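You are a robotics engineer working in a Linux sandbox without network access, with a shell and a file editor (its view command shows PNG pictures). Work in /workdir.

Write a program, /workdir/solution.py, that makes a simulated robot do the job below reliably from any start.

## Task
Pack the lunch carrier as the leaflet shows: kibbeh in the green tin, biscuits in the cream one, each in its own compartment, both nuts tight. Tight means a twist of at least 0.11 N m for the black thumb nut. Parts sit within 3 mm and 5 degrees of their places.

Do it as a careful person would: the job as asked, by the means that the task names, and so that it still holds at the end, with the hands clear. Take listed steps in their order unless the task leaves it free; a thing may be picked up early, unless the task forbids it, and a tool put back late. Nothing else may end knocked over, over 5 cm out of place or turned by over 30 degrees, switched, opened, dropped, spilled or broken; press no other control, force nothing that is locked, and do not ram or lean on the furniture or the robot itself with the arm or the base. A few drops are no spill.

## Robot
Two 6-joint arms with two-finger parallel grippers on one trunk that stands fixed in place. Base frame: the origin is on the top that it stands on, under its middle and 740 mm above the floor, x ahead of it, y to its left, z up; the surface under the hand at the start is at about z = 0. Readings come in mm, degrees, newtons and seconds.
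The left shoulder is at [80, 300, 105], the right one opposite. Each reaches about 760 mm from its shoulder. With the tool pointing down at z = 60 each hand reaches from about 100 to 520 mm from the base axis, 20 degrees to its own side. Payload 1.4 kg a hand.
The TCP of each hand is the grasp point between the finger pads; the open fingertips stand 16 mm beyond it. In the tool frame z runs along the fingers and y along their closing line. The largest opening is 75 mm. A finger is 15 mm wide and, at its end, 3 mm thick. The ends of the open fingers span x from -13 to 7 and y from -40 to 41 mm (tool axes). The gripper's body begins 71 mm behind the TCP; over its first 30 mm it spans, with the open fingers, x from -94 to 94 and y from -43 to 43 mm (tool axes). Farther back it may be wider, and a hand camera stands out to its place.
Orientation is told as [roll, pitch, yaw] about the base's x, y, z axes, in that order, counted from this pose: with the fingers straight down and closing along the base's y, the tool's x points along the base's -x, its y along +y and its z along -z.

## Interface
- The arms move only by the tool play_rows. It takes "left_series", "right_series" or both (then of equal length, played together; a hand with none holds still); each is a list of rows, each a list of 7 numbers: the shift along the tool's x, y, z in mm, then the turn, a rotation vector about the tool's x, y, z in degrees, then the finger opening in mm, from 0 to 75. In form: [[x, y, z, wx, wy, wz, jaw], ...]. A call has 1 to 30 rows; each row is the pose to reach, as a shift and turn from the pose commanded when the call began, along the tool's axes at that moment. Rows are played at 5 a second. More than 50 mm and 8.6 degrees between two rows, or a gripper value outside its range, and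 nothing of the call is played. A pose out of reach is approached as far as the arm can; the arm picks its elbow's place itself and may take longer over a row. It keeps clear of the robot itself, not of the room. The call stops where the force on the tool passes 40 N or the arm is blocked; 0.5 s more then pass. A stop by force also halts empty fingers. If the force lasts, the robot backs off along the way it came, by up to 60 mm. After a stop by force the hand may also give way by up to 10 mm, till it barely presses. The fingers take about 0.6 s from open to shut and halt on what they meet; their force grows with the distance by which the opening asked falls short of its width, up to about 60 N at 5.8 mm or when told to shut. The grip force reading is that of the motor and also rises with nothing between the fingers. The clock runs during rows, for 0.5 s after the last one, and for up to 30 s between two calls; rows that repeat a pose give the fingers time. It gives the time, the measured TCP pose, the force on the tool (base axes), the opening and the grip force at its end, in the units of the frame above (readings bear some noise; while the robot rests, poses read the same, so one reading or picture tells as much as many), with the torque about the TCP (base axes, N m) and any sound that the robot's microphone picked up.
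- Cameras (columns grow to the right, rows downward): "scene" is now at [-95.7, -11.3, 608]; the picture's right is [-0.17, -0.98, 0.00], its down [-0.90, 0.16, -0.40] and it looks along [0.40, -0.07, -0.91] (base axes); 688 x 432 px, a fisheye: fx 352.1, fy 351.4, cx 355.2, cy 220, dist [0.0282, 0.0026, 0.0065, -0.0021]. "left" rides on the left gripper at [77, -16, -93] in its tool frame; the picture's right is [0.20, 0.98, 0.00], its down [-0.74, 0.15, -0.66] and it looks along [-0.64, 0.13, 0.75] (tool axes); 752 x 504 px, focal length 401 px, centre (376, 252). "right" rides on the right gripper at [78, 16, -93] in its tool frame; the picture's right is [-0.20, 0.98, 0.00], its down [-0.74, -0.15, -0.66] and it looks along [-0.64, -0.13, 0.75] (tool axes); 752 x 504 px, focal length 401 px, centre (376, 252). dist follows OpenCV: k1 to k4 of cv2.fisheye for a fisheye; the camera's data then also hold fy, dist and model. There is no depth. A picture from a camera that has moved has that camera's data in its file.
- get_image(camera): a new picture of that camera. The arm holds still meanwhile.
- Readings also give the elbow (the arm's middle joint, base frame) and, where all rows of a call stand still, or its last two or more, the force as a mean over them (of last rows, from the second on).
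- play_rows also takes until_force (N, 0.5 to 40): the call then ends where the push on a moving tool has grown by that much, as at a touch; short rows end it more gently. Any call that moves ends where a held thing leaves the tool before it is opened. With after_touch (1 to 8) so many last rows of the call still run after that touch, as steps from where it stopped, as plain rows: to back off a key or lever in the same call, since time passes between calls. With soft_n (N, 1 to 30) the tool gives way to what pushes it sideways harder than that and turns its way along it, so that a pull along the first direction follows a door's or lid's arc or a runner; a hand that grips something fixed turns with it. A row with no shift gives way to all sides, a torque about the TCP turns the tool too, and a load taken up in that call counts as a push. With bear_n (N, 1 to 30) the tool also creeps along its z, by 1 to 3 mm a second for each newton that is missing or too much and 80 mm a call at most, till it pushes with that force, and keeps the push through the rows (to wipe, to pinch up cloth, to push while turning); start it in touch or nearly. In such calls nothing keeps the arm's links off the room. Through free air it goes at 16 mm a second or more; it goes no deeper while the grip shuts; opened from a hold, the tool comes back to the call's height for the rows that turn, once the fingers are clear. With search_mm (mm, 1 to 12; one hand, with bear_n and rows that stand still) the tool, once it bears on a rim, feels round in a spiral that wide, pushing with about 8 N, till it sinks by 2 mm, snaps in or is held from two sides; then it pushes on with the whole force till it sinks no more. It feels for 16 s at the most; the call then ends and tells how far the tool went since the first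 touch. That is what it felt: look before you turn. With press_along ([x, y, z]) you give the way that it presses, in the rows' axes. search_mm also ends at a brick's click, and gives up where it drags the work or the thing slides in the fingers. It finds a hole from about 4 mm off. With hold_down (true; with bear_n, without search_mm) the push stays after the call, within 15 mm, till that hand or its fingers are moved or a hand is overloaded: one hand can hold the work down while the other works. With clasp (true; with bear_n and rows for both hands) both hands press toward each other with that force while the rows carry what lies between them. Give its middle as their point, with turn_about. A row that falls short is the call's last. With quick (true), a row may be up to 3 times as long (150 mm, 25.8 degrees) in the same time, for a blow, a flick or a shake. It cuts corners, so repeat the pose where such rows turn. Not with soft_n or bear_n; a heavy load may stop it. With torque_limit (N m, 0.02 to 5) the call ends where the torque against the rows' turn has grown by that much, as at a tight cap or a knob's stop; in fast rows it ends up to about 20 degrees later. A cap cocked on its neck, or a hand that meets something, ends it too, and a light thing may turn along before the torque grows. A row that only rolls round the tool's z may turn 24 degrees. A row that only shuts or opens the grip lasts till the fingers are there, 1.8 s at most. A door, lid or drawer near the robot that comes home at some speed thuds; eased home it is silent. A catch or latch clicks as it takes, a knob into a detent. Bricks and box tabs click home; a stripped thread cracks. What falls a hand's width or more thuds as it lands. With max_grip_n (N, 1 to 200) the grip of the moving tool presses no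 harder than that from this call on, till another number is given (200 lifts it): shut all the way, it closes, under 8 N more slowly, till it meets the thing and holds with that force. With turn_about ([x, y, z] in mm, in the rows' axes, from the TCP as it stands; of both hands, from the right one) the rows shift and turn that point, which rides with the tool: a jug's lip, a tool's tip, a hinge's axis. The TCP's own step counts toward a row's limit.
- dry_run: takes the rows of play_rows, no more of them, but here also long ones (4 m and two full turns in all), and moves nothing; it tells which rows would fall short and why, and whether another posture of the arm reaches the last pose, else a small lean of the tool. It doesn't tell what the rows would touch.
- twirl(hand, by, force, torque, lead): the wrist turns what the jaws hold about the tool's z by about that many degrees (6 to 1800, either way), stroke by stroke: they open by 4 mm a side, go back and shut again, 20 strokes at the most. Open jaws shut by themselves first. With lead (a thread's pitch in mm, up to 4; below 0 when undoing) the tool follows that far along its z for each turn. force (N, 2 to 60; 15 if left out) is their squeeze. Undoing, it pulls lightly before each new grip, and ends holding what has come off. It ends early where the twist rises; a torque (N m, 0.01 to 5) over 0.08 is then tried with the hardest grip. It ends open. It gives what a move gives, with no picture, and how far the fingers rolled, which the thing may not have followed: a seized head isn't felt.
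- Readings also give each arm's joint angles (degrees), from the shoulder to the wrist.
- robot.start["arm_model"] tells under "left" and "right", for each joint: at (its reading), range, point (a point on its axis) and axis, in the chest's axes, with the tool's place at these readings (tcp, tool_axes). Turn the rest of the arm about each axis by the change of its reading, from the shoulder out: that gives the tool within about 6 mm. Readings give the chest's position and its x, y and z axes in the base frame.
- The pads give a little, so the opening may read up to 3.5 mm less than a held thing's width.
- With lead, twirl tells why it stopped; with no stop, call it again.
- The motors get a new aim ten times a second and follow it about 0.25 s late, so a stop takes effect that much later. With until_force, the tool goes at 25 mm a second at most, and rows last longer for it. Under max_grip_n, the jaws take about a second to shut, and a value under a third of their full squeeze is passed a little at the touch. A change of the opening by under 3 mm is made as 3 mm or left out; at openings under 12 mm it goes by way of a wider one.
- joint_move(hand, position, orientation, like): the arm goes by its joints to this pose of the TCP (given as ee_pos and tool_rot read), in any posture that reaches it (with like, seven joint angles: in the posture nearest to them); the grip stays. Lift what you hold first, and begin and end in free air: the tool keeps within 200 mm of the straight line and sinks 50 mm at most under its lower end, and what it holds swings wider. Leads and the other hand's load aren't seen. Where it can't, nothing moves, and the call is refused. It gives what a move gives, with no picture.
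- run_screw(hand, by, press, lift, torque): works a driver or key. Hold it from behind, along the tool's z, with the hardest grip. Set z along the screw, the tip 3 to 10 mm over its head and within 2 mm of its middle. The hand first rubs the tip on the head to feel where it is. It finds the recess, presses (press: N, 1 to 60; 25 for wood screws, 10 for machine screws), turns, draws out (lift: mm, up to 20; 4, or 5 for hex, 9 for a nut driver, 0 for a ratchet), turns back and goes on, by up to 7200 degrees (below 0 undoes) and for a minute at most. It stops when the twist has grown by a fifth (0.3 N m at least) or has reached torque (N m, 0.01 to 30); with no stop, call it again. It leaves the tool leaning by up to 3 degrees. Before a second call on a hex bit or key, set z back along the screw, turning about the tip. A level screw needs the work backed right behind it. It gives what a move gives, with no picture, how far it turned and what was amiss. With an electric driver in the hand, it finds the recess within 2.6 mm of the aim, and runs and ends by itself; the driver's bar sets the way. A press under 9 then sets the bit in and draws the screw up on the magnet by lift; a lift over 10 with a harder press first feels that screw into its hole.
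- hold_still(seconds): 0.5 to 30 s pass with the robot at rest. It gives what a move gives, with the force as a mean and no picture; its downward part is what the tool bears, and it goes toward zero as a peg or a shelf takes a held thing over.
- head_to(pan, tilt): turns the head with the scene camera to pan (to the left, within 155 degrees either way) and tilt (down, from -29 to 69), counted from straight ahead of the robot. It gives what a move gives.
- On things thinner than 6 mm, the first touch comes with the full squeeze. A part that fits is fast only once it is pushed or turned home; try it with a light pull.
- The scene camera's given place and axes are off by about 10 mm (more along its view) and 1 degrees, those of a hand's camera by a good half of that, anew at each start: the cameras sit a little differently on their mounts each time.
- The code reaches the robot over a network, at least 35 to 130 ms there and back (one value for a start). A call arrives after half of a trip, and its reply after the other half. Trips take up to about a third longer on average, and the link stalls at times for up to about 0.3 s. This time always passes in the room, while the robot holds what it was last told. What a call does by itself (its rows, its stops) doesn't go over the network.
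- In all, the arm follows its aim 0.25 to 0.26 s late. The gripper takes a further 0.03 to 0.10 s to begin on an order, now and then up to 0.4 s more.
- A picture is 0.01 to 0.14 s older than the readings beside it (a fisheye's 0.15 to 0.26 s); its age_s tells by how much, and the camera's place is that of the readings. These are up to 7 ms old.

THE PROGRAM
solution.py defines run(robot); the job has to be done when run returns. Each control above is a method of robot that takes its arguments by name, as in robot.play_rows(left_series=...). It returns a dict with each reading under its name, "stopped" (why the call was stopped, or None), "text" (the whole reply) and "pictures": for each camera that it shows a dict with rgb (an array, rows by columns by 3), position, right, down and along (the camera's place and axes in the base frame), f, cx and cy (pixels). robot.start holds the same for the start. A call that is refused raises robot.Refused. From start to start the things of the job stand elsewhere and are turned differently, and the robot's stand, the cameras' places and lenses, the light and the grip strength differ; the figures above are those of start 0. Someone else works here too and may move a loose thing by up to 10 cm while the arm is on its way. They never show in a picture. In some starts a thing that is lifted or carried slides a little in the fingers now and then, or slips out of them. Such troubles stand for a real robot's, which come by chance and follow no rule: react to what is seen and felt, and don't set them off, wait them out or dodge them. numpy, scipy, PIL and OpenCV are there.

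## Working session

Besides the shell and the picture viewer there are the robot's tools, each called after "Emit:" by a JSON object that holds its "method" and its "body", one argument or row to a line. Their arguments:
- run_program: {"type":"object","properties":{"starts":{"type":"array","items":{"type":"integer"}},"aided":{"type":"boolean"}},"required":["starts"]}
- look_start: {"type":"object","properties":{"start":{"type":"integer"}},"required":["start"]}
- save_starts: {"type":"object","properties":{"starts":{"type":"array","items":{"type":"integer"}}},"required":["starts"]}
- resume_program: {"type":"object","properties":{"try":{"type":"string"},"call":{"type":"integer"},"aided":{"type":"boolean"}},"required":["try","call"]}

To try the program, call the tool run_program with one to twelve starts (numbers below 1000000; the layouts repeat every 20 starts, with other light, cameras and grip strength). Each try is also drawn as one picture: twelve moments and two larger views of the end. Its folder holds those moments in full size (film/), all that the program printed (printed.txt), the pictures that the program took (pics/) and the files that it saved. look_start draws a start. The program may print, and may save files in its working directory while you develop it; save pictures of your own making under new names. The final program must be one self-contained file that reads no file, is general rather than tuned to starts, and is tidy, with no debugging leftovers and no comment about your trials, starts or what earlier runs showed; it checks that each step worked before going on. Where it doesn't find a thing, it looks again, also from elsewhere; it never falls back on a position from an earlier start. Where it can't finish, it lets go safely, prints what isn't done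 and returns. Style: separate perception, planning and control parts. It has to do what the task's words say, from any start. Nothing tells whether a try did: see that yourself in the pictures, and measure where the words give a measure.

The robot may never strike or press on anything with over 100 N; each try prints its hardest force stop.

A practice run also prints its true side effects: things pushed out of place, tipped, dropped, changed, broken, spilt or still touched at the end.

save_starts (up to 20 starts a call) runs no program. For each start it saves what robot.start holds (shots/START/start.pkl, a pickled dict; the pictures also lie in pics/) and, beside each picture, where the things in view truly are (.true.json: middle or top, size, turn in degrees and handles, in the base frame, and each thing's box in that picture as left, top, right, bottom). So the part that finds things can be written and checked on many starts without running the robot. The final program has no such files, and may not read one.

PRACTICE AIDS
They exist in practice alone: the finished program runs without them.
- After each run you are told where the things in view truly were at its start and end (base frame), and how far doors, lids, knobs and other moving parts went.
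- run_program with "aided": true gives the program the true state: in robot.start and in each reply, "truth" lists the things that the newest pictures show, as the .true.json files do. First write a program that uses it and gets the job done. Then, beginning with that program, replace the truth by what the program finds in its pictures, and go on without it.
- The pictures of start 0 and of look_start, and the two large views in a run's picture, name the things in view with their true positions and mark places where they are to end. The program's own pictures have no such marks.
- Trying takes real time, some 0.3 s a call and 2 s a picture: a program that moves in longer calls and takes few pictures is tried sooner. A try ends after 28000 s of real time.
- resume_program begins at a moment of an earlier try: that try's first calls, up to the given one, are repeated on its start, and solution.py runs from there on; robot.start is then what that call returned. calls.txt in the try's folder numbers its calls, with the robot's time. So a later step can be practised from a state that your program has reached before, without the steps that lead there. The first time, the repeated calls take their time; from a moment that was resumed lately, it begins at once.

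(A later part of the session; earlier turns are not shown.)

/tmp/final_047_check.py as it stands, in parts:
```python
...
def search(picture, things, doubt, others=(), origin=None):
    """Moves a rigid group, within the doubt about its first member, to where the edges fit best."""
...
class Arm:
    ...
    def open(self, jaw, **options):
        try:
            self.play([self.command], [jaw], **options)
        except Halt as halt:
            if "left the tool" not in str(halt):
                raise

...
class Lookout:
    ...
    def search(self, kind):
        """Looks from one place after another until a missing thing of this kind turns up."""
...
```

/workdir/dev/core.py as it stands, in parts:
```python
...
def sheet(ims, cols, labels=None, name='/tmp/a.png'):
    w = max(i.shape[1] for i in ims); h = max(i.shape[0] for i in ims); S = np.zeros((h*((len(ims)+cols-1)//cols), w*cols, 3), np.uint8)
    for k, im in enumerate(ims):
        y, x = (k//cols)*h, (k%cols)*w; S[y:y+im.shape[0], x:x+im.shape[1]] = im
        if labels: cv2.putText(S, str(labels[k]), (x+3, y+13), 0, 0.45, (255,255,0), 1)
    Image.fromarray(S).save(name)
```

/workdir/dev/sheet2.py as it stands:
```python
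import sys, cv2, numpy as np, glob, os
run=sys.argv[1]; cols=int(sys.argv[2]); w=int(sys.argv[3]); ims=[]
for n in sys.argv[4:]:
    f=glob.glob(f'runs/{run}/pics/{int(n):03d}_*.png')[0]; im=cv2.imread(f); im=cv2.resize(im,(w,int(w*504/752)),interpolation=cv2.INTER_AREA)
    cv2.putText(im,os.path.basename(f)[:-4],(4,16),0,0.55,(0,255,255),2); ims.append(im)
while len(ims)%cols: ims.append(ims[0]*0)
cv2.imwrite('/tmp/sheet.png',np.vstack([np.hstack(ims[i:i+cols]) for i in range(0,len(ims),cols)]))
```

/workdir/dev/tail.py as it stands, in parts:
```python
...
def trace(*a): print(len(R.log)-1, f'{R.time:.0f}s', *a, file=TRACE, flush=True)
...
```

View /tmp/s109a.png

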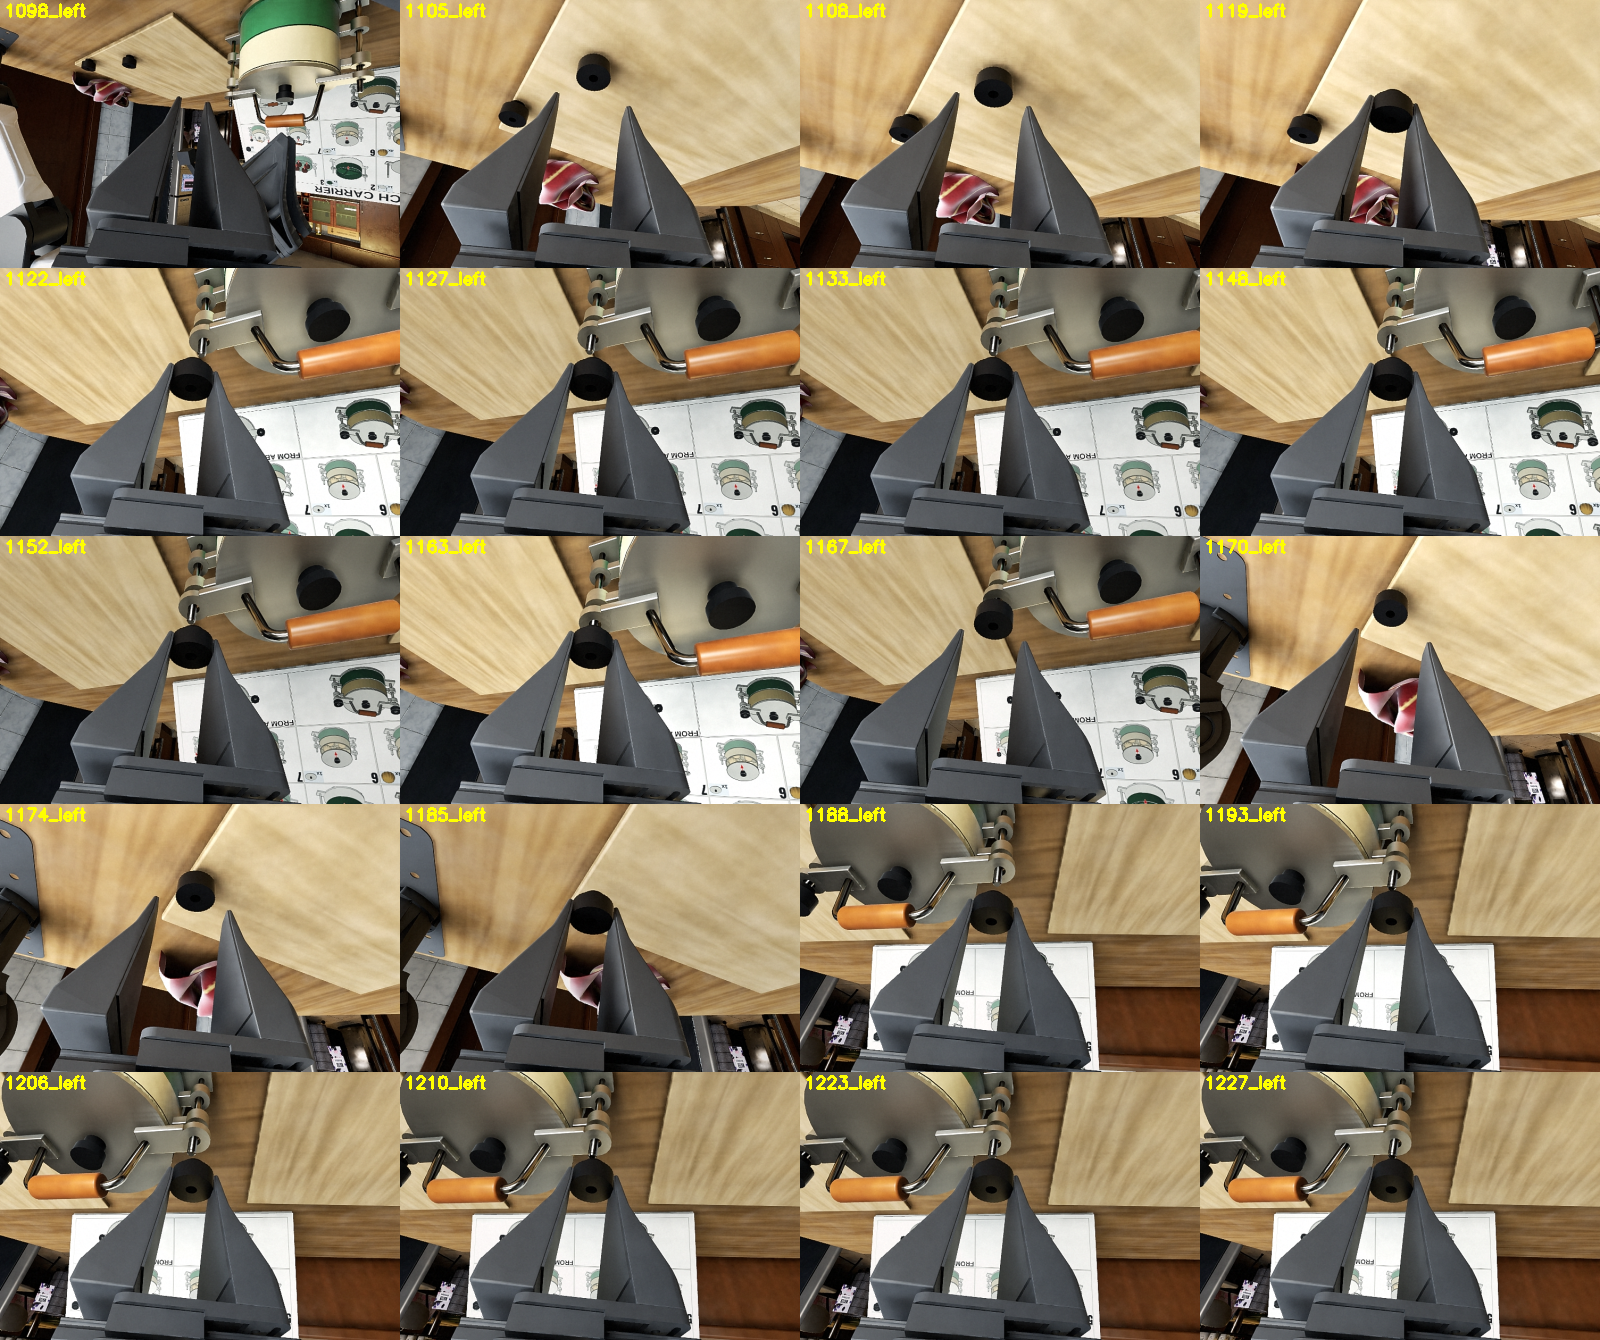

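View /tmp/s109b.png

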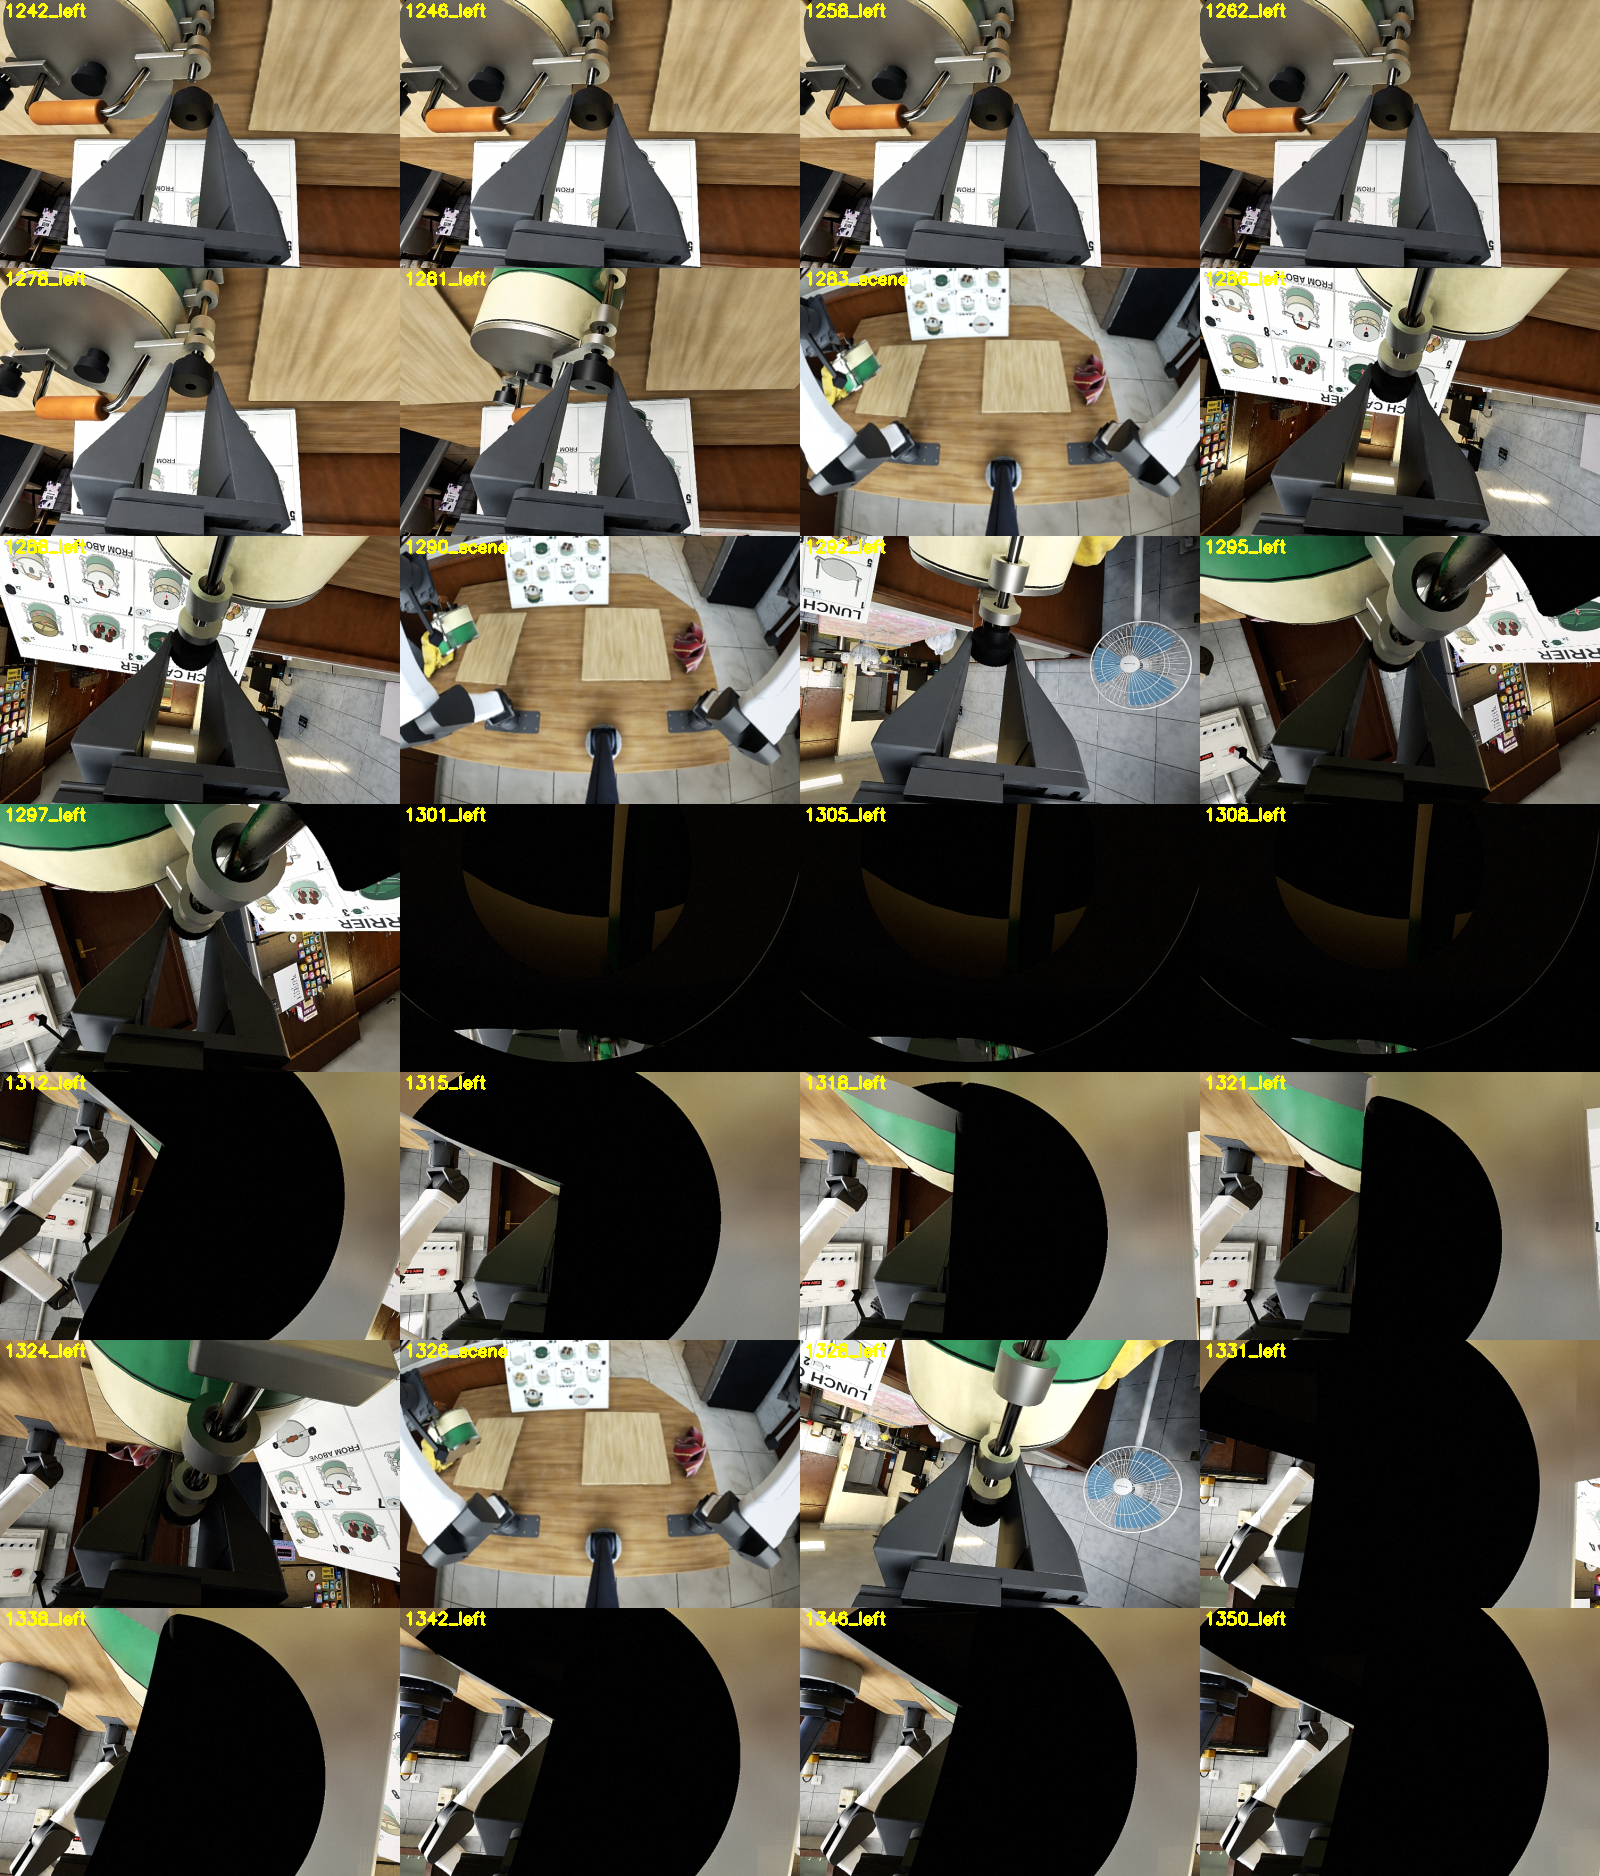

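Emit:
{"method": "resume_program", "body": {
  "try": "047_start111",
  "call": 446,
  "aided": true
}}

```text
start 111: the program ran to its end; ended at 814 s after 126 calls; force stops 0; side effects: maamoul is still touched; picture: runs/048_start111/film.png
truly, at the start (base frame, mm): lunch carrier frame middle [252.0, -91.0, 56.0], turned -93.0 degrees; enamel tin middle [224.0, 150.0, 28.0], turned -90.0 degrees; enamel tin middle [376.0, 150.0, 28.0], turned -90.0 degrees; kibbeh ball middle [110.0, -11.0, 13.0], turned 115.0 degrees; maamoul biscuit middle [169.0, -283.0, 21.0], turned 174.0 degrees; kibbeh ball middle [257.0, -258.0, 21.0], turned -90.0 degrees; maamoul biscuit middle [257.0, -323.0, 21.0], turned -90.0 degrees; kibbeh ball middle [327.0, -245.0, 21.0], turned -21.0 degrees; maamoul biscuit middle [327.0, -323.0, 21.0], turned -90.0 degrees; kibbeh ball middle [412.0, -80.0, 13.0], turned -161.0 degrees; maamoul biscuit middle [401.0, -159.0, 13.0], turned 46.0 degrees; carrier lid middle [434.0, -479.0, 22.0], turned -179.0 degrees; carrying handle middle [265.0, -433.0, 35.0], turned -90.0 degrees; black thumb nut middle [-22.0, -430.0, 10.0], turned -96.0 degrees; pastry board middle [295.0, -378.0, 4.0], turned -90.0 degrees; yellow t-shirt middle [260.0, 417.0, 36.0], its own corners (two of the hem, then the upper outer ends) [[191.0, 423.0, 1.0], [254.0, 412.0, 1.0], [317.0, 356.0, 12.0], [201.0, 473.0, 4.0]], the middle of its top edge [346.0, 414.0, 2.0], 17% lying open
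truly, at the end (base frame, mm): lunch carrier frame middle [252.0, -91.0, 56.0], turned -93.0 degrees; enamel tin middle [253.0, -92.0, 28.0], turned -93.0 degrees; enamel tin middle [253.0, -92.0, 68.0], turned -93.0 degrees; maamoul biscuit middle [169.0, -283.0, 21.0], turned 174.0 degrees; maamoul biscuit middle [257.0, -323.0, 21.0], turned -90.0 degrees; maamoul biscuit middle [328.0, -319.0, 21.0], turned -91.0 degrees; maamoul biscuit middle [401.0, -159.0, 13.0], turned 46.0 degrees; carrier lid middle [434.0, -479.0, 22.0], turned -179.0 degrees; carrying handle middle [265.0, -433.0, 35.0], turned -90.0 degrees; black thumb nut middle [178.0, -366.0, 18.0], turned -66.0 degrees; black thumb nut middle [-22.0, -430.0, 10.0], turned -96.0 degrees; pastry board middle [295.0, -378.0, 4.0], turned -90.0 degrees; lunch carrier leaflet middle [569.0, -117.0, 133.0], turned -91.0 degrees; napkin middle [285.0, -638.0, 17.0], its own corners [[278.0, -606.0, 1.0], [365.0, -634.0, 1.0], [290.0, -563.0, 27.0], [166.0, -585.0, 2.0]], 25% lying open; yellow t-shirt middle [260.0, 417.0, 36.0], its own corners (two of the hem, then the upper outer ends) [[191.0, 423.0, 1.0], [254.0, 412.0, 1.0], [317.0, 356.0, 12.0], [201.0, 473.0, 4.0]], the middle of its top edge [346.0, 414.0, 2.0], 17% lying open
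{'right_ee_pos': [317.1, -315.4, 36.4], 'right_tool_rot': [1.3, -11.0, -16.7], 'right_force': [-3.3, 0.5, -1.7], 'right_moment': [0.02, -0.02, -0.02], 'right_finger_gap': 46.2, 'right_finger_force': 0.0, 'right_joint angles': [-4.8, -0.6, 0.0, 124.8, 44.7, 91.0, 11.8], 'right_elbow': [77.0, -301.0, 368.9], "right joints allow a turn about the tool's z of": [110.0, -140.0]}
[('maamoul biscuit', [169.0, -283.0, 21.0], [34.0, 34.0, 26.0]), ('maamoul biscuit', [257.0, -323.0, 21.0], [34.0, 34.0, 26.0]), ('maamoul biscuit', [327.0, -323.0, 21.0], [34.0, 34.0, 26.0]), ('maamoul biscuit', [401.0, -159.0, 13.0], [34.0, 34.0, 26.0]), ('pastry board', [295.0, -378.0, 4.0], [300.0, 300.0, 8.0])]
[40.2 46.2 40.2 43.2 40.2] gauge 40.2 jaw 35.2 -> 37.2 0.2
[41.2 46.2 40.2 43.2 38.8] gauge 39.0 jaw 36.0 -> 35.8 0.0
[40.8 45.8 39.8 42.8 39.8] gauge 39.8 jaw 35.8 -> 35.8 0.0
[40.8 45.8 39.8 42.8 39.8] gauge 39.8 jaw 34.8 -> 36.8 0.1
[40.8 45.8 39.8 42.8 39.8] gauge 39.8 jaw 34.8 -> 36.8 0.0
[40.8 45.8 39.8 42.8 39.8] gauge 39.8 jaw 34.8 -> 33.8 0.0
[40.8 45.8 39.8 42.8 39.8] gauge 39.8 jaw 33.8 -> 34.0 0.1
[41. 46. 40. 43. 40.] gauge 40.0 jaw 33.0 -> 34.0 0.1
[41.  46.  40.  43.2 39.2] gauge 39.1 jaw 33.1 -> 32.6 0.0
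[40.6 45.6 40.  43.2 39.2] gauge 39.3 jaw 32.3 -> 32.0 0.0
[41.2 46.  40.  43.2 39.2] gauge 39.1 jaw 31.1 -> 30.6 0.0
[40.6 45.6 39.6 42.6 38.6] gauge 38.6 jaw 30.6 -> 32.6 0.0
[40.  46.  40.  43.2 39.2] gauge 39.1 jaw 31.1 -> 33.2 0.0
[41.6 45.6 39.8 42.8 39.8] gauge 39.7 jaw 31.7 -> 31.0 0.1
[41. 46. 40. 43. 39.] gauge 39.0 jaw 31.0 -> 30.4 1.4
[41.2 46.2 40.2 43.2 40.2] gauge 40.2 jaw 30.2 -> 31.2 0.1
[41.2 46.2 40.2 43.2 40.2] gauge 40.2 jaw 30.2 -> 31.4 0.1
[41.4 46.4 40.4 43.6 37.6] gauge 37.5 jaw 30.5 -> 31.6 0.2
[40.4 46.4 40.6 43.6 37.6] gauge 37.5 jaw 30.5 -> 29.4 11.4
[('maamoul biscuit', [169.0, -283.0, 21.0], [34.0, 34.0, 26.0]), ('maamoul biscuit', [257.0, -323.0, 21.0], [34.0, 34.0, 26.0]), ('maamoul biscuit', [328.0, -319.0, 21.0], [34.0, 34.0, 26.0]), ('maamoul biscuit', [401.0, -159.0, 13.0], [34.0, 34.0, 26.0])]
```

```bash
cd /workdir && cp /tmp/final_047.py solution.py; ls runs/048_start111/pics | grep png | sort -n | tr '\n' ' '; for r in runs/04[245]_start*; do echo -n "$(basename $r) "; grep -h " grip jaw3[0-9]\.[0-9]* gap" $r/trace.txt | sed 's/.*gap\([0-9.]*\) f\([0-9.]*\).*/\1\/\2/' | tr '\n' ' '; echo; done; sed -n 1205,1232p runs/047_start109/calls.txt | tr '\n' ';'
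```

```text
485_right.png 542_right.png 549_right.png 556_right.png 563_right.png 577_right.png 584_right.png 591_right.png 598_right.png 605_right.png 613_right.png 614_right.png 042_start60 33.4/1.6 32.1/2.4 33.0/3.3 33.4/2.6 
042_start62 32.5/2.9 32.2/3.9 32.2/4.5 33.1/2.9 
042_start66 32.9/2.6 33.2/1.9 32.5/2.2 32.5/3.6 
042_start67 32.9/3.9 32.6/3.9 33.7/1.6 33.3/2.4 
042_start68 33.1/2.9 32.6/2.6 33.3/3.1 32.9/3.3 33.0/3.6 33.4/2.0 
042_start69 32.5/1.9 33.0/2.5 32.5/2.5 32.0/3.1 32.5/2.7 
042_start71 33.3/3.5 33.3/3.7 32.5/2.1 33.0/3.7 31.7/3.6 
042_start73 33.4/2.4 33.2/2.7 32.6/2.4 33.2/2.7 
042_start74 33.4/1.5 32.4/1.5 33.2/3.5 32.2/3.3 32.6/2.0 
042_start75 33.0/3.3 32.6/3.4 33.2/3.3 33.2/2.3 
042_start76 33.0/12.4 33.5/2.8 32.5/1.7 32.2/3.8 32.5/2.9 
042_start77 32.5/3.2 32.8/2.7 33.2/3.1 32.3/1.8 
044_start61 33.6/1.9 32.3/1.5 33.3/2.8 32.6/2.3 32.3/3.9 
044_start63 32.3/2.9 33.1/2.2 32.7/2.7 32.7/1.6 32.7/3.2 
044_start64 32.6/2.2 32.4/3.0 33.1/2.6 33.1/2.8 
044_start65 32.4/4.0 32.4/2.7 33.0/3.1 33.2/1.6 
044_start70 32.8/3.6 32.3/3.5 33.4/2.8 33.2/3.9 
044_start72 
044_start78 32.5/2.4 32.4/3.3 33.4/1.8 33.6/1.7 
044_start79 32.4/1.5 31.9/2.0 32.4/1.8 32.4/2.4 
044_start80 33.3/3.7 32.2/3.8 33.0/3.5 33.3/1.8 33.5/1.5 33.0/1.8 
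044_start82 32.4/2.4 32.4/3.5 32.4/4.2 33.1/2.9 
044_start87 33.1/3.7 32.5/2.5 32.3/3.9 32.1/2.3 33.4/2.0 32.1/3.0 
044_start97 33.1/1.5 33.3/1.5 33.1/3.3 32.5/2.0 32.2/3.8 
045_start81 32.5/2.4 32.0/3.2 32.5/2.7 33.5/1.5 
045_start83 32.2/3.0 32.8/2.8 32.2/3.3 33.6/2.1 32.8/1.7 
045_start84 33.2/2.2 33.2/3.0 32.4/3.9 32.8/2.3 
045_start85 32.2/2.4 32.5/1.7 33.0/2.7 32.2/2.0 
045_start89 32.2/3.0 33.5/2.0 32.4/3.8 32.2/4.0 
045_start90 32.1/3.7 33.3/2.5 32.5/2.7 33.7/1.7 
045_start91 33.2/3.1 32.0/3.3 33.3/1.9 33.0/2.2 32.8/2.9 
045_start92 32.5/1.9 33.3/3.8 33.1/3.6 32.2/4.5 
045_start95 33.1/3.2 33.4/2.2 32.9/2.0 32.5/3.2 
045_start96 33.4/2.6 33.6/1.6 32.3/4.5 32.6/1.6 32.5/2.9 
045_start98 32.4/2.6 32.4/3.5 32.4/3.9 32.1/2.9 
045_start99 33.3/3.0 33.7/1.7 32.6/3.6 32.6/4.2 
1205 1744.4 s play_rows;1206 1745.2 s play_rows;1207 1746.2 s hold_still;1208 1746.4 s get_image;1209 1747.4 s play_rows;1210 1748.2 s play_rows;1211 1749.1 s play_rows;1212 1749.8 s play_rows;1213 1750.6 s play_rows;1214 1751.4 s play_rows;1215 1756.0 s play_rows;1216 1756.7 s play_rows;1217 1757.5 s play_rows;1218 1758.3 s play_rows;1219 1762.8 s play_rows;1220 1767.4 s play_rows;1221 1772.0 s play_rows;1222 1773.3 s play_rows;1223 1774.3 s hold_still;1224 1774.4 s get_image;1225 1775.9 s play_rows;1226 1777.0 s hold_still;1227 1777.1 s get_image;1228 1780.4 s play_rows;1229 1780.5 s get_image;1230 1785.3 s play_rows;1231 1786.4 s hold_still;1232 1786.5 s get_image;
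```

```bash
cd /workdir && grep -n "POST_TOP\|THREAD_START\|NUT_SEAT" src/b_models.py | head -5; cat > dev/nutins.py <<'E'
import glob,re
for f in sorted(glob.glob('runs/04[245]_start*/trace.txt')):
    nut=False; cur=[]; out=[]
    for l in open(f):
        w=l.split()
        if len(w)<3: continue
        if w[2]=='advance': nut=w[3]=='nut'; cur=[]
        if not nut: continue
        if w[2]=='descend': cur.append(w[4])
        if w[2]=='rub': cur.append('rub'+w[3][0]+re.search(r'\[ *\S+ +\S+ +(\S+)',l).group(1))
        if w[2]=='fit' or w[2].startswith('fit'):
            pass
        if w[2]=='insert':
            z=re.search(r'\[ *(\S+) +(\S+) +(\S+?) *\]',l).groups()
            out.append(f"{'/'.join(cur[-3:])}>{w[3][0]}:{z[2]}"); cur=[]
        if w[2]=='accept': out.append('A'+w[3][0]+re.search(r'\[ *\S+ +\S+ +(\S+)',l).group(1)+' |')
    print(f[5:16],' '.join(out))
E
python dev/nutins.py; python dev/sheet2.py 048_start111 2 752 485 614; python - <<'E'
import cv2,numpy as np,glob,re
a=cv2.imread('/tmp/sheet.png')
ims=[]
for r in ('045_start81','045_start99'):
    n=[int(l.split()[0]) for l in open(f'/workdir/runs/{r}/trace.txt') if re.search(r' grip jaw3\d\.\d* gap',l)]
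    print(r,n)
E
```

```text
152:POST_X, POST_TOP, LID_TOP, NUT_SEAT, THREAD_START = 78.0, 112.0, 92.0, 97.7, 103.9
159:                 *[turned([(3, 8), (3, POST_TOP - 0.8), (2.2, POST_TOP)], end * POST_X) for end in ENDS])
042_start60 0.3/-0.2/1.1>T:1.3 AT0.8 | 0.8/-0.9/1.2>T:2.7 AT-0.1 |
042_start62 -1.0/7.8/rubF7.6>F:16.2 0.8/7.5/rubF8.4>F:18.3 0.8/7.4/rubF7.8>F:17.7 0.9/7.5/rubF7.5>F:17.5 -0.1/7.9/rubF8.1>F:17.1 0.9/0.4>T:1. AT1.2 | 1.0/1.6/0.4>T:1.3 AT0.5 |
042_start66 -1.2/0.6/0.2>T:1.1 AT0.5 | -0.1/0.9/0.2>T:0.1 AT0.1 |
042_start67 
042_start68 -1.0/0.7/1.5>T:1.5 AT-0.7 | 2.1/-0.8/1.3>T:1.2 AT0.7 |
042_start69 0.3/0.3/-1.2>T:-1. AT-0.7 | 1.1/6.1/rubF6.7>F:18. -0.4/6.6/rubF6.5>F:16.7 0.4/6.9/rubF6.8>F:17.3 -0.2/6.8/rubF7.>F:16.6 0.5/0.4>T:0.1 AT-0.8 |
042_start71 0.2/0.8/2.5>T:2.8 AT0.3 | 0.5/0.3/0.3>T:0.5 AT-0.6 |
042_start73 -0.0/0.4/0.1>T:0.1 AT-0.3 | -0.3/-1.2/1.0>T:0.6 AT-0.5 |
042_start74 1.5/1.3/1.0>T:1.6 AT1. | -0.3/-1.3/1.2>T:0.9 AT0.3 |
042_start75 -0.9/-0.3/-0.4>T:-0.3 AT-0.2 | -1.4/-0.0/0.1>T:-0. AT-0.8 |
042_start76 0.6/0.2/0.8>T:0.3 AT-0.3 | 7.0/0.1/rubT0.1>T:-0.2 AT-0.6 |
042_start77 7.7/0.4/rubT0.4>T:0. AT-0.3 | AF-5.3 | AF-5.4 | AF-4.5 | AF-5.6 | AF-5.4 | AF-5.2 | AF-5.1 | AF-5.5 | AF-6.1 | AF-5.8 | AF-5.4 |
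044_start61 7.9/0.6/rubT0.6>T:0.4 AT0.3 | -0.2/9.0/rubF9.4>F:16.7 -0.6/1.1>T:1.3 AT0.3 |
044_start63 1.2/-0.3/-0.2>T:0.5 AT0.7 | 0.1/0.2/-0.6>T:-0.1 AT-2.4 |
044_start64 0.0/6.8/rubF7.>F:16.4 -0.3/7.2/rubF7.1>F:17. 0.8/7.1/rubF7.2>F:17.5 1.1/7.1/rubF6.9>F:18. -1.0/7.4/rubF7.6>F:16.3 -0.3/7.2/rubF7.4>F:16.9 -1.0/6.9/rubF7.>F:16.1 1.0/-0.4>T:-0.2 AT-0.3 | 1.3/0.1/-0.2>T:0.5 AT0.1 |
044_start65 -1.1/0.4/0.6>T:0.3 AT0.1 | 0.7/5.9/rubF3.9>F:17.7 0.5/1.7>T:2.1 AT-0.2 |
044_start70 0.9/-2.1/2.1>T:2.9 AT-0.5 | 7.4/2.0/rubT2.>T:2. AT-0.1 |
044_start72 
044_start78 
044_start79 0.1/8.9/rubF9.2>F:17.3 1.4/1.0>T:1.4 AT1.6 | -0.2/-0.7/1.4>T:2. AT-0.1 |
044_start80 -0.3/0.9/1.2>T:1.9 AT1.8 | -1.7/-0.1/0.0>T:-0.1 AT0.1 |
044_start82 -1.0/-0.7/1.4>T:1.4 AT-0. | -1.1/7.5/rubF7.9>F:16. 2.2/0.4>T:0.2 AT0.3 |
044_start87 -0.4/8.7/rubF9.>F:16.4 0.7/9.1/rubF9.7>F:18.2 -1.0/9.2/rubF9.>F:16. 0.3/1.2>T:1. AT0.5 | 0.2/0.8/-1.1>T:-1.7 AT-0.9 |
044_start97 -0.4/-0.5/0.9>T:1.3 AT-0.1 | -0.5/1.4/1.4>T:1.5 AT0.5 |
045_start81 7.6/0.3/rubT0.3>T:0.7 AT1.1 | 0.3/-0.3/-0.1>T:-0.3 AT-0.3 |
045_start83 -0.7/0.3/2.0>T:2.3 AT2. | -0.2/-2.1/-0.2>T:0.1 AT0. |
045_start84 -0.8/1.0/2.1>T:1.5 AT0.9 | -1.1/9.3/rubF9.3>F:16.3 0.6/9.1/rubF9.5>F:18.1 0.6/9.6/rubF9.6>F:17.3 0.1/9.9/rubF9.8>F:17.7 0.6/9.8/rubF10.>F:17.7 1.3/8.6/rubF9.3>F:18.2 -0.1/9.6/rubF9.4>F:16.9 0.0/9.4/rubF9.6>F:17.2 0.6/9.7/rubF9.9>F:18.1 9.1/1.8/rubT1.8>T:2.5 AT1.4 |
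045_start85 0.1/1.3/0.8>T:1.1 AT0.3 | -1.8/1.2/2.7>T:3.4 AT-0.4 |
045_start89 -1.3/0.5/-0.5>T:-0.1 AT-0.7 | 0.7/1.2/0.1>T:0.4 AT-0.1 |
045_start90 0.7/7.6/rubF7.9>F:17.8 0.6/0.6>T:0.3 AT0. | 0.4/0.5/0.3>T:0.5 AT0.4 |
045_start91 0.3/-0.2/-0.1>T:0.5 AT1.1 | 1.2/1.8/0.7>T:0.5 AT0.3 |
045_start92 -0.5/-0.2/0.7>T:0.8 AT0.3 | 0.1/0.0/-0.0>T:-0. AT-0. |
045_start95 -0.2/0.6/0.5>T:0.4 AT0.4 | 0.3/0.2/0.6>T:1. AT0.9 |
045_start96 -0.5/-0.5/1.3>T:1. AT1.3 | 1.0/1.5/-1.0>T:-1.1 AT0.1 |
045_start98 7.4/-0.2/rubT-0.2>T:0. AT0.2 | 6.0/1.3/rubT1.3>T:1. AT-0.5 |
045_start99 5.3/0.3/rubT0.3>T:0.2 AT-0.9 | 0.5/-1.1/1.1>T:1.6 AT-0.8 |
045_start81 [551, 632, 704, 766]
045_start99 [528, 604, 678, 772]
```

View /tmp/sheet.png

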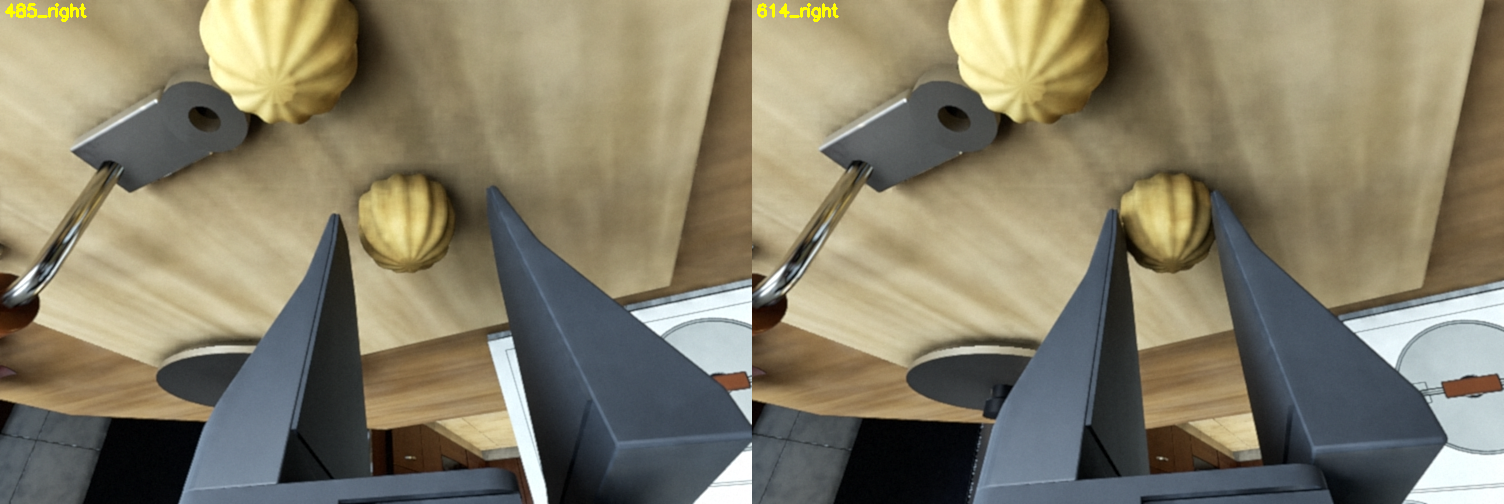

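```bash
cd /workdir && grep -h "TROUBLE" runs/04[245]_start*/trace.txt | sed 's/^[0-9]* [0-9]*s //' | cut -c1-90 | sort | uniq -c | sort -rn | head -24; grep -n "BISCUIT = " -B6 -A6 src/b_models.py; sed -n 1,232p src/c_vision.py | grep -n "def \|^class" ; cat src/e_calibration.py; for r in runs/045_start*; do grep -B3 -h " grip jaw3[0-9]\.[0-9]* gap" $r/trace.txt | grep -v "^--" | cut -c1-110 | head -4; done | head -24
```

```text
     23 TROUBLE choose Trouble('neither arm can get hold of the kibbeh')
     17 TROUBLE choose Trouble('neither arm can get hold of the nut')
     17 TROUBLE advance Trouble('the fingers missed the lid')
     16 TROUBLE advance Trouble('the kibbeh lies otherwise than it seemed')
     10 TROUBLE advance Trouble('the nut is not where it was')
     10 TROUBLE advance Trouble('the fingers met something above the cream tin')
      8 TROUBLE advance Trouble('the kibbeh is not where it was')
      6 TROUBLE advance Trouble('the fingers met something above the nut')
      5 TROUBLE advance Trouble('the biscuit is not where it was')
      5 TROUBLE advance Halt("right hand out of reach, approached as far as the arm can: row 4 (ro
      4 TROUBLE seat Halt('stopped in row 6 (right hand): the held thing left the tool; the comman
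      4 TROUBLE recover Halt("right hand out of reach, approached as far as the arm can: row 1 (ro
      4 TROUBLE approach Trouble('the fingers rub on the carrier')
      3 TROUBLE advance Trouble('the lid is not where it was')
      3 TROUBLE advance Trouble('the cream tin is not where it was')
      2 TROUBLE seat Trouble('the handle has slid in the fingers')
      2 TROUBLE seat Halt('stopped in row 10 (right hand): the held thing left the tool; the comma
      2 TROUBLE search Trouble('a kibbeh is nowhere to be seen')
      2 TROUBLE advance Trouble('the fingers missed the cream tin')
      2 TROUBLE advance Halt("right hand out of reach, approached as far as the arm can: row 2 (ro
      1 TROUBLE seat Trouble('the lid does not sit as it should')
      1 TROUBLE seat Trouble('the kibbeh has slid in the fingers')
      1 TROUBLE seat Trouble('the kibbeh does not sit as it should')
      1 TROUBLE seat Trouble('the biscuit has slid in the fingers')
263-LID = Kind("lid", 1, lid_shape(), (-0.3, -0.16, -0.24), (0.45, 0.07, 0.09),
264-           disc_points((35, 50), 9), (50, 70), tilts=(0, 9))
265-HANDLE = Kind("handle", 1, handle_shape(), (-0.05, 0.35, 0.4), (0.4, 0.2, 0.3),
266-              box((-16, -8, 0, 8, 16), (-2, 2), [46]), (7, 30), (0, 180), tilts=(0, 94))
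267-KIBBEH = Kind("kibbeh", 4, kibbeh_shape(), (-0.85, 0.4, 0.05), (0.35, 0.13, 0.2),
268-              disc_points((4, 10), 13, 5, 21), (13, 28), tilts=(0, 22, 57, 90), contrast=(-0.5, 3, 0))
269:BISCUIT = Kind("biscuit", 4, biscuit_shape(), (0.6, -0.11, 0.05), (0.55, 0.15, 0.3),
270-               disc_points((4, 8), 13), (14, 26), contrast=(1.5, -7.5, 5))
271-NUT = Kind("nut", 2, nut_shape(), (-1.9, -0.24, -0.43), (0.55, 0.17, 0.2),
272-           disc_points((4, 7), 12), (9, 22), tuple(range(0, 360, 6)), tilts=(0, 90, 180), contrast=(-1.5, 0, 0))
273-FOOD = (KIBBEH, BISCUIT)
274-KINDS = (FRAME, GREEN_TIN, CREAM_TIN, LID, HANDLE, KIBBEH, BISCUIT, NUT)
275-
7:def tint_of(colours):
13:class Picture:
18:    def __init__(self, shot, pose=None, blockers=()):
32:    def eye(self):
36:    def yellowness(self):
44:    def project(self, points):
52:    def contains(self, pixels, border=3):
55:    def shows(self, points, things=()):
64:    def sample(self, image, pixels):
69:    def edge_maps(self):
82:    def nearest_edges(self, pixels, normals, reach):
96:class Outline:
99:    def __init__(self, picture, things, others=()):
114:def lever(arm):
121:def nudged(pose, step):
126:def nudge_between(first, second):
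130:def doubt_of(sizes, axes=np.eye(3)):
136:def joint_doubt(things, common, plays):
142:def search(picture, things, doubt, others=(), origin=None):
177:class Fit:
185:    def overall(self):
189:    def support(self):
194:def refine(picture, things, expected, doubt, others=(), reaches=(5, 4, 3, 2, 2)):
226:def fit(picture, things, doubt, others=()):


# ======================================================================================
# Perception: finding the robot's own errors
# ======================================================================================

class FingerOutline:
    """The edges of the two fingers, in the axes of the hand camera as it was designed."""

    OUTER = [((5.72, 23.89, -52.58), (5.84, 10.03, -19.77)), ((5.63, 8.32, -16.61), (5.45, 4.27, 5.8)),
             ((4.42, 1.7, 14.77), (4.42, 0.7, 14.77))]
    INNER = [((1.36, 0.1, 13.74), (-5.55, 0.14, 13.77)), ((-14, -0.02, 4.9), (-53.37, 2.56, -38.7))]
    radius = 60.0

    def __init__(self, side, gap):
        rows = []
        for line, end in itertools.product(self.OUTER + (self.INNER if gap > 50 else []), ENDS):
            start, stop = apply(inverse(nominal_camera_mount(side)), (np.array(line) + [0, gap / 2, 0]) * [1, end, 1])
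            count = int(np.ceil(length(stop - start) / 2))
            rows += [(start + (index + 0.5) / count * (stop - start), (stop - start) / count) for index in range(count)]
        self.points, self.stretches = np.array(rows).transpose(1, 0, 2)
        self.middle = self.points.mean(0)

    def edges_seen_from(self, eye):
        return self.points - self.middle, self.stretches, np.ones(len(self.points), bool)

    def hides(self, eye, points, grow):
        return np.zeros(len(points), bool)


@dataclass
class Shot:
    """A hand camera's picture with the readings beside it."""
    data: dict
    reading: np.ndarray
    gap: float


class Calibration:
    """One arm's errors: the zeros of its joints, the place of its stand and the seat of its camera."""

    SIZES = np.array([0.5, 0.5, 0.5, 1.5, 1.5, 3.0, 4.0, 4.0, 4.0])
    MOUNT_DOUBT = doubt_of([4, 4, 8, 0.4, 0.4, 0.4])

    def __init__(self, side):
        self.side = side
        self.kinematics = Kinematics(side)
        self.errors = np.zeros(len(self.SIZES))
        self.mount = nominal_camera_mount(side)
        self.home = None

    def pose_at(self, joints):
        """Where the tool truly is when the joints read this."""
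        return shift(*self.errors[6:]) @ self.kinematics.forward(joints + self.errors[:6])

    def joints_for(self, pose):
        joints = self.kinematics.solve(shift(*-self.errors[6:]) @ pose)
        return None if joints is None else joints - self.errors[:6]

    def true_pose(self, reading):
        return self.pose_at(self.kinematics.solve(reading))

    def picture(self, shot):
        tool = self.true_pose(shot.reading)
        data = dict(shot.data, cx=shot.data["cx"] - 0.5, cy=shot.data["cy"] - 0.5)
        return Picture(data, tool @ self.mount, [(finger_shape(round(shot.gap)), tool)])

    def fit_mount(self, shots):
        """Finds the camera's seat from where it sees the fingers."""
        views = []
        for shot in shots:
            picture = self.picture(shot)
            picture.pose, picture.blockers = np.eye(4), []
            outline = FingerOutline(self.side, shot.gap)
            views.append((picture, Thing(types.SimpleNamespace(shape=outline), shift(*outline.middle))))
        guesses = []
        for picture, fingers in views[:5]:
            arm = lever(fingers.shape.middle)
            fit(picture, [fingers], arm @ self.MOUNT_DOUBT @ arm.T)
            guesses.append(untwist(fingers.pose @ shift(*-fingers.shape.middle)))
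        error = np.median(guesses, 0)
        for reach in (4, 3, 2):
            stiffness, pull = np.linalg.inv(self.MOUNT_DOUBT), np.zeros(6)
            for picture, fingers in views:
                fingers.pose = twist(error) @ shift(*fingers.shape.middle)
                arm = lever(fingers.shape.middle)
                doubt = arm @ self.MOUNT_DOUBT @ arm.T
                result = refine(picture, [fingers], [fingers.pose], doubt, reaches=(reach, reach))
                information = arm.T @ result.information @ arm * result.overall ** 2
                stiffness = stiffness + information
                pull += information @ untwist(fingers.pose @ shift(*-fingers.shape.middle))
            error = np.linalg.solve(stiffness, pull)
        self.mount = nominal_camera_mount(self.side) @ inverse(twist(error))


class Adjustment:
    """Finds the joint errors with which all sightings of the large things agree best."""

    WOBBLE = doubt_of([0.5, 0.5, 0.5, 0.25, 0.25, 0.25])

    def __init__(self, calibrations):
        self.calibrations = calibrations
        self.sightings = []
        self.anchors = {}

    def observe(self, calibration, shot, things):
        """Fits the things that a shot shows well and solves anew; tells how many were seen."""
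        picture = calibration.picture(shot)
        known = sum(sighting[0] is calibration for sighting in self.sightings)
        lean = 4 if known < 2 else 2.5
        before = len(self.sightings)
        for thing in things:
            if length(thing.middle - picture.eye) > 420 or share_in_view(picture, thing) < 0.7:
                continue
            seen = Thing(thing.kind, thing.pose)
            spread = 19 if known < 2 else 7 if thing in self.anchors else 13
            result = fit(picture, [seen], doubt_of([spread, spread, 6, lean, lean, 1 if thing.kind.round else 4]),
                         others=[other for other in things if other is not thing])
            if result.overall > 0.55 and has_its_colour(picture, seen):
                arm = lever(seen.pose[:3, 3] - picture.eye)
                doubt = 4 * result.doubt + arm @ self.WOBBLE @ arm.T + doubt_of([0] * 5 + [90 * thing.kind.round])
                self.sightings.append((calibration, calibration.kinematics.solve(shot.reading), thing,
                                       inverse(picture.pose) @ seen.pose, np.linalg.inv(np.linalg.cholesky(doubt))))
                self.anchors.setdefault(thing, thing.pose)
        if len(self.sightings) > before:
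            self.solve()
        return len(self.sightings) - before

    def solve(self):
        things = list(self.anchors)
        split = len(Calibration.SIZES) * len(self.calibrations)
        sizes = np.concatenate([Calibration.SIZES for _ in self.calibrations]
                               + [(20, 20, 0.2, 0.1, 0.1, 5) if thing.kind is FRAME else (20, 20, 6, 3, 3, 5)
                                  for thing in things])

        def residuals(values):
            for calibration, errors in zip(self.calibrations, values[:split].reshape(len(self.calibrations), -1)):
                calibration.errors = errors
            for thing, step in zip(things, values[split:].reshape(-1, 6)):
                thing.pose = nudged(self.anchors[thing], step)
            return np.concatenate([values / sizes] + [
                (calibration.pose_at(calibration.home) - calibration.kinematics.forward(calibration.home))[:3, 3] / 2.5
                for calibration in self.calibrations] + [
                scale @ nudge_between(calibration.pose_at(joints) @ calibration.mount @ seen, thing.pose)
                for calibration, joints, thing, seen, scale in self.sightings])

        start = np.concatenate([calibration.errors for calibration in self.calibrations]
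                               + [nudge_between(self.anchors[thing], thing.pose) for thing in things])
        residuals(least_squares(residuals, start, loss="soft_l1", f_scale=2.0, x_scale=sizes, max_nfev=15).x)
        for thing in things:
            thing.doubt = doubt_of([1.5, 1.5, 1.5, 0.5, 0.5, 0.5])


def head_correction(picture, things):
    """How the head camera truly sits, from where it sees things whose places are known."""
    copies = [Thing(thing.kind, thing.pose) for thing in things]
    arm = lever(copies[0].pose[:3, 3] - picture.eye)
    doubt = arm @ doubt_of([7, 7, 12, 0.8, 0.8, 0.8], picture.pose[:3, :3]) @ arm.T
    fit(picture, copies, joint_doubt(copies, doubt, [doubt_of([1, 1, 1, 0.3, 0.3, 0.5])] * (len(copies) - 1)))
    return inverse(picture.pose) @ things[0].pose @ inverse(copies[0].pose) @ picture.pose
511 850s  fit450 identify m0.69 biscuit err[-1.9  0.5 -2.2] t0.7/0
521 859s descend left 0.9 err[ 0.4 -0.2  0.9 -0.   0.1 -0.1]
551 890s !! {'stopped': 'stopped in row 1 (right hand): the held thing left the tool; the commanded pose is no
551 890s grip jaw32.26 gap32.5 f2.4
489 806s  fit432 examine m0.69 biscuit err[ 0.   0.  -3.6] t0.8/0
489 806s  fit433 identify m0.69 biscuit err[ 0.3  0.1 -3.9] t1.0/0
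500 815s descend left -1.2 err[-0.1 -0.2 -1.2  0.  -0.1  0.1]
524 838s grip jaw32.18 gap32.2 f3.0
425 710s  fit378 examine m0.62 biscuit err[0.7 1.9 1.6] t0.6/0
425 710s  fit379 identify m0.62 biscuit err[0.8 1.7 1.2] t1.0/0
436 718s descend left -0.6 err[ 0.6 -0.5 -0.6  0.  -0.2 -0. ]
454 736s grip jaw32.980000000000004 gap33.2 f2.2
428 675s  fit314 examine m0.68 biscuit err[ 2.4 -0.1  0.2] t1.7/0
428 675s  fit315 identify m0.69 biscuit err[ 2.4 -0.1  0.1] t2.1/0
439 684s descend left -1.3 err[-0.4  0.2 -1.3  0.  -0.1  0.3]
463 710s grip jaw32.18 gap32.2 f2.4
484 840s  fit406 examine m0.59 biscuit err[ 2.9 -2.9  2. ] t0.9/0
484 840s  fit407 identify m0.60 biscuit err[ 3.4 -3.5  1.2] t0.7/0
494 849s descend left 0.6 err[-0.2 -1.   0.6  0.2 -0.1 -0.2]
524 880s grip jaw31.88 gap32.2 f3.0
433 658s  fit328 examine m0.65 biscuit err[-0.9 -0.6  8.3] t1.5/0
433 658s  fit329 identify m0.64 biscuit err[-0.9 -1.   8. ] t1.9/0
443 666s descend left 0.5 err[ 0.1 -0.7  0.5 -0.1 -0.  -0.1]
473 696s grip jaw31.88 gap32.1 f3.7
```

```bash
cd /workdir && ls runs/047_start111/pics | grep png | sort -n | awk -F_ '$1>1500 && $1<1620' | tr '\n' ' '; for s in 100 101 102 103 104 105 106 107 108 110; do python - <<E
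import re
L=[l.split() for l in open('runs/047_start$s/calls.txt')]
im=[int(l[0]) for l in L if l[3]=='get_image']
print($s,len(L),L[-1][1],[b-a for a,b in zip(im,im[1:]) if b-a>27])
E
done
```

```text
1501_scene.png 1506_left.png 1511_right.png 1514_right.png 1558_right.png 1562_right.png 1568_right.png 1590_right.png 1595_scene.png 1598_scene.png 1601_scene.png 1606_left.png 1609_left.png 1614_right.png 1617_right.png 100 1380 2040.9 [35, 32, 43, 32, 32, 38]
101 1505 2461.6 [36, 37, 38, 32, 32, 38]
102 1394 1942.4 [35, 32, 43, 37, 38]
103 1489 2242.7 [35, 44, 32, 38, 38, 38]
104 1335 1852.8 [36, 38, 38, 37, 32]
105 1267 1802.4 [35, 38, 38, 32, 31]
106 1231 1774.4 [35, 37, 38, 37, 38]
107 1322 1996.8 [35, 32, 37, 44, 31]
108 1430 1917.1 [35, 31, 38, 37, 31]
110 1605 2322.3 [36, 38, 32, 32, 32]
```

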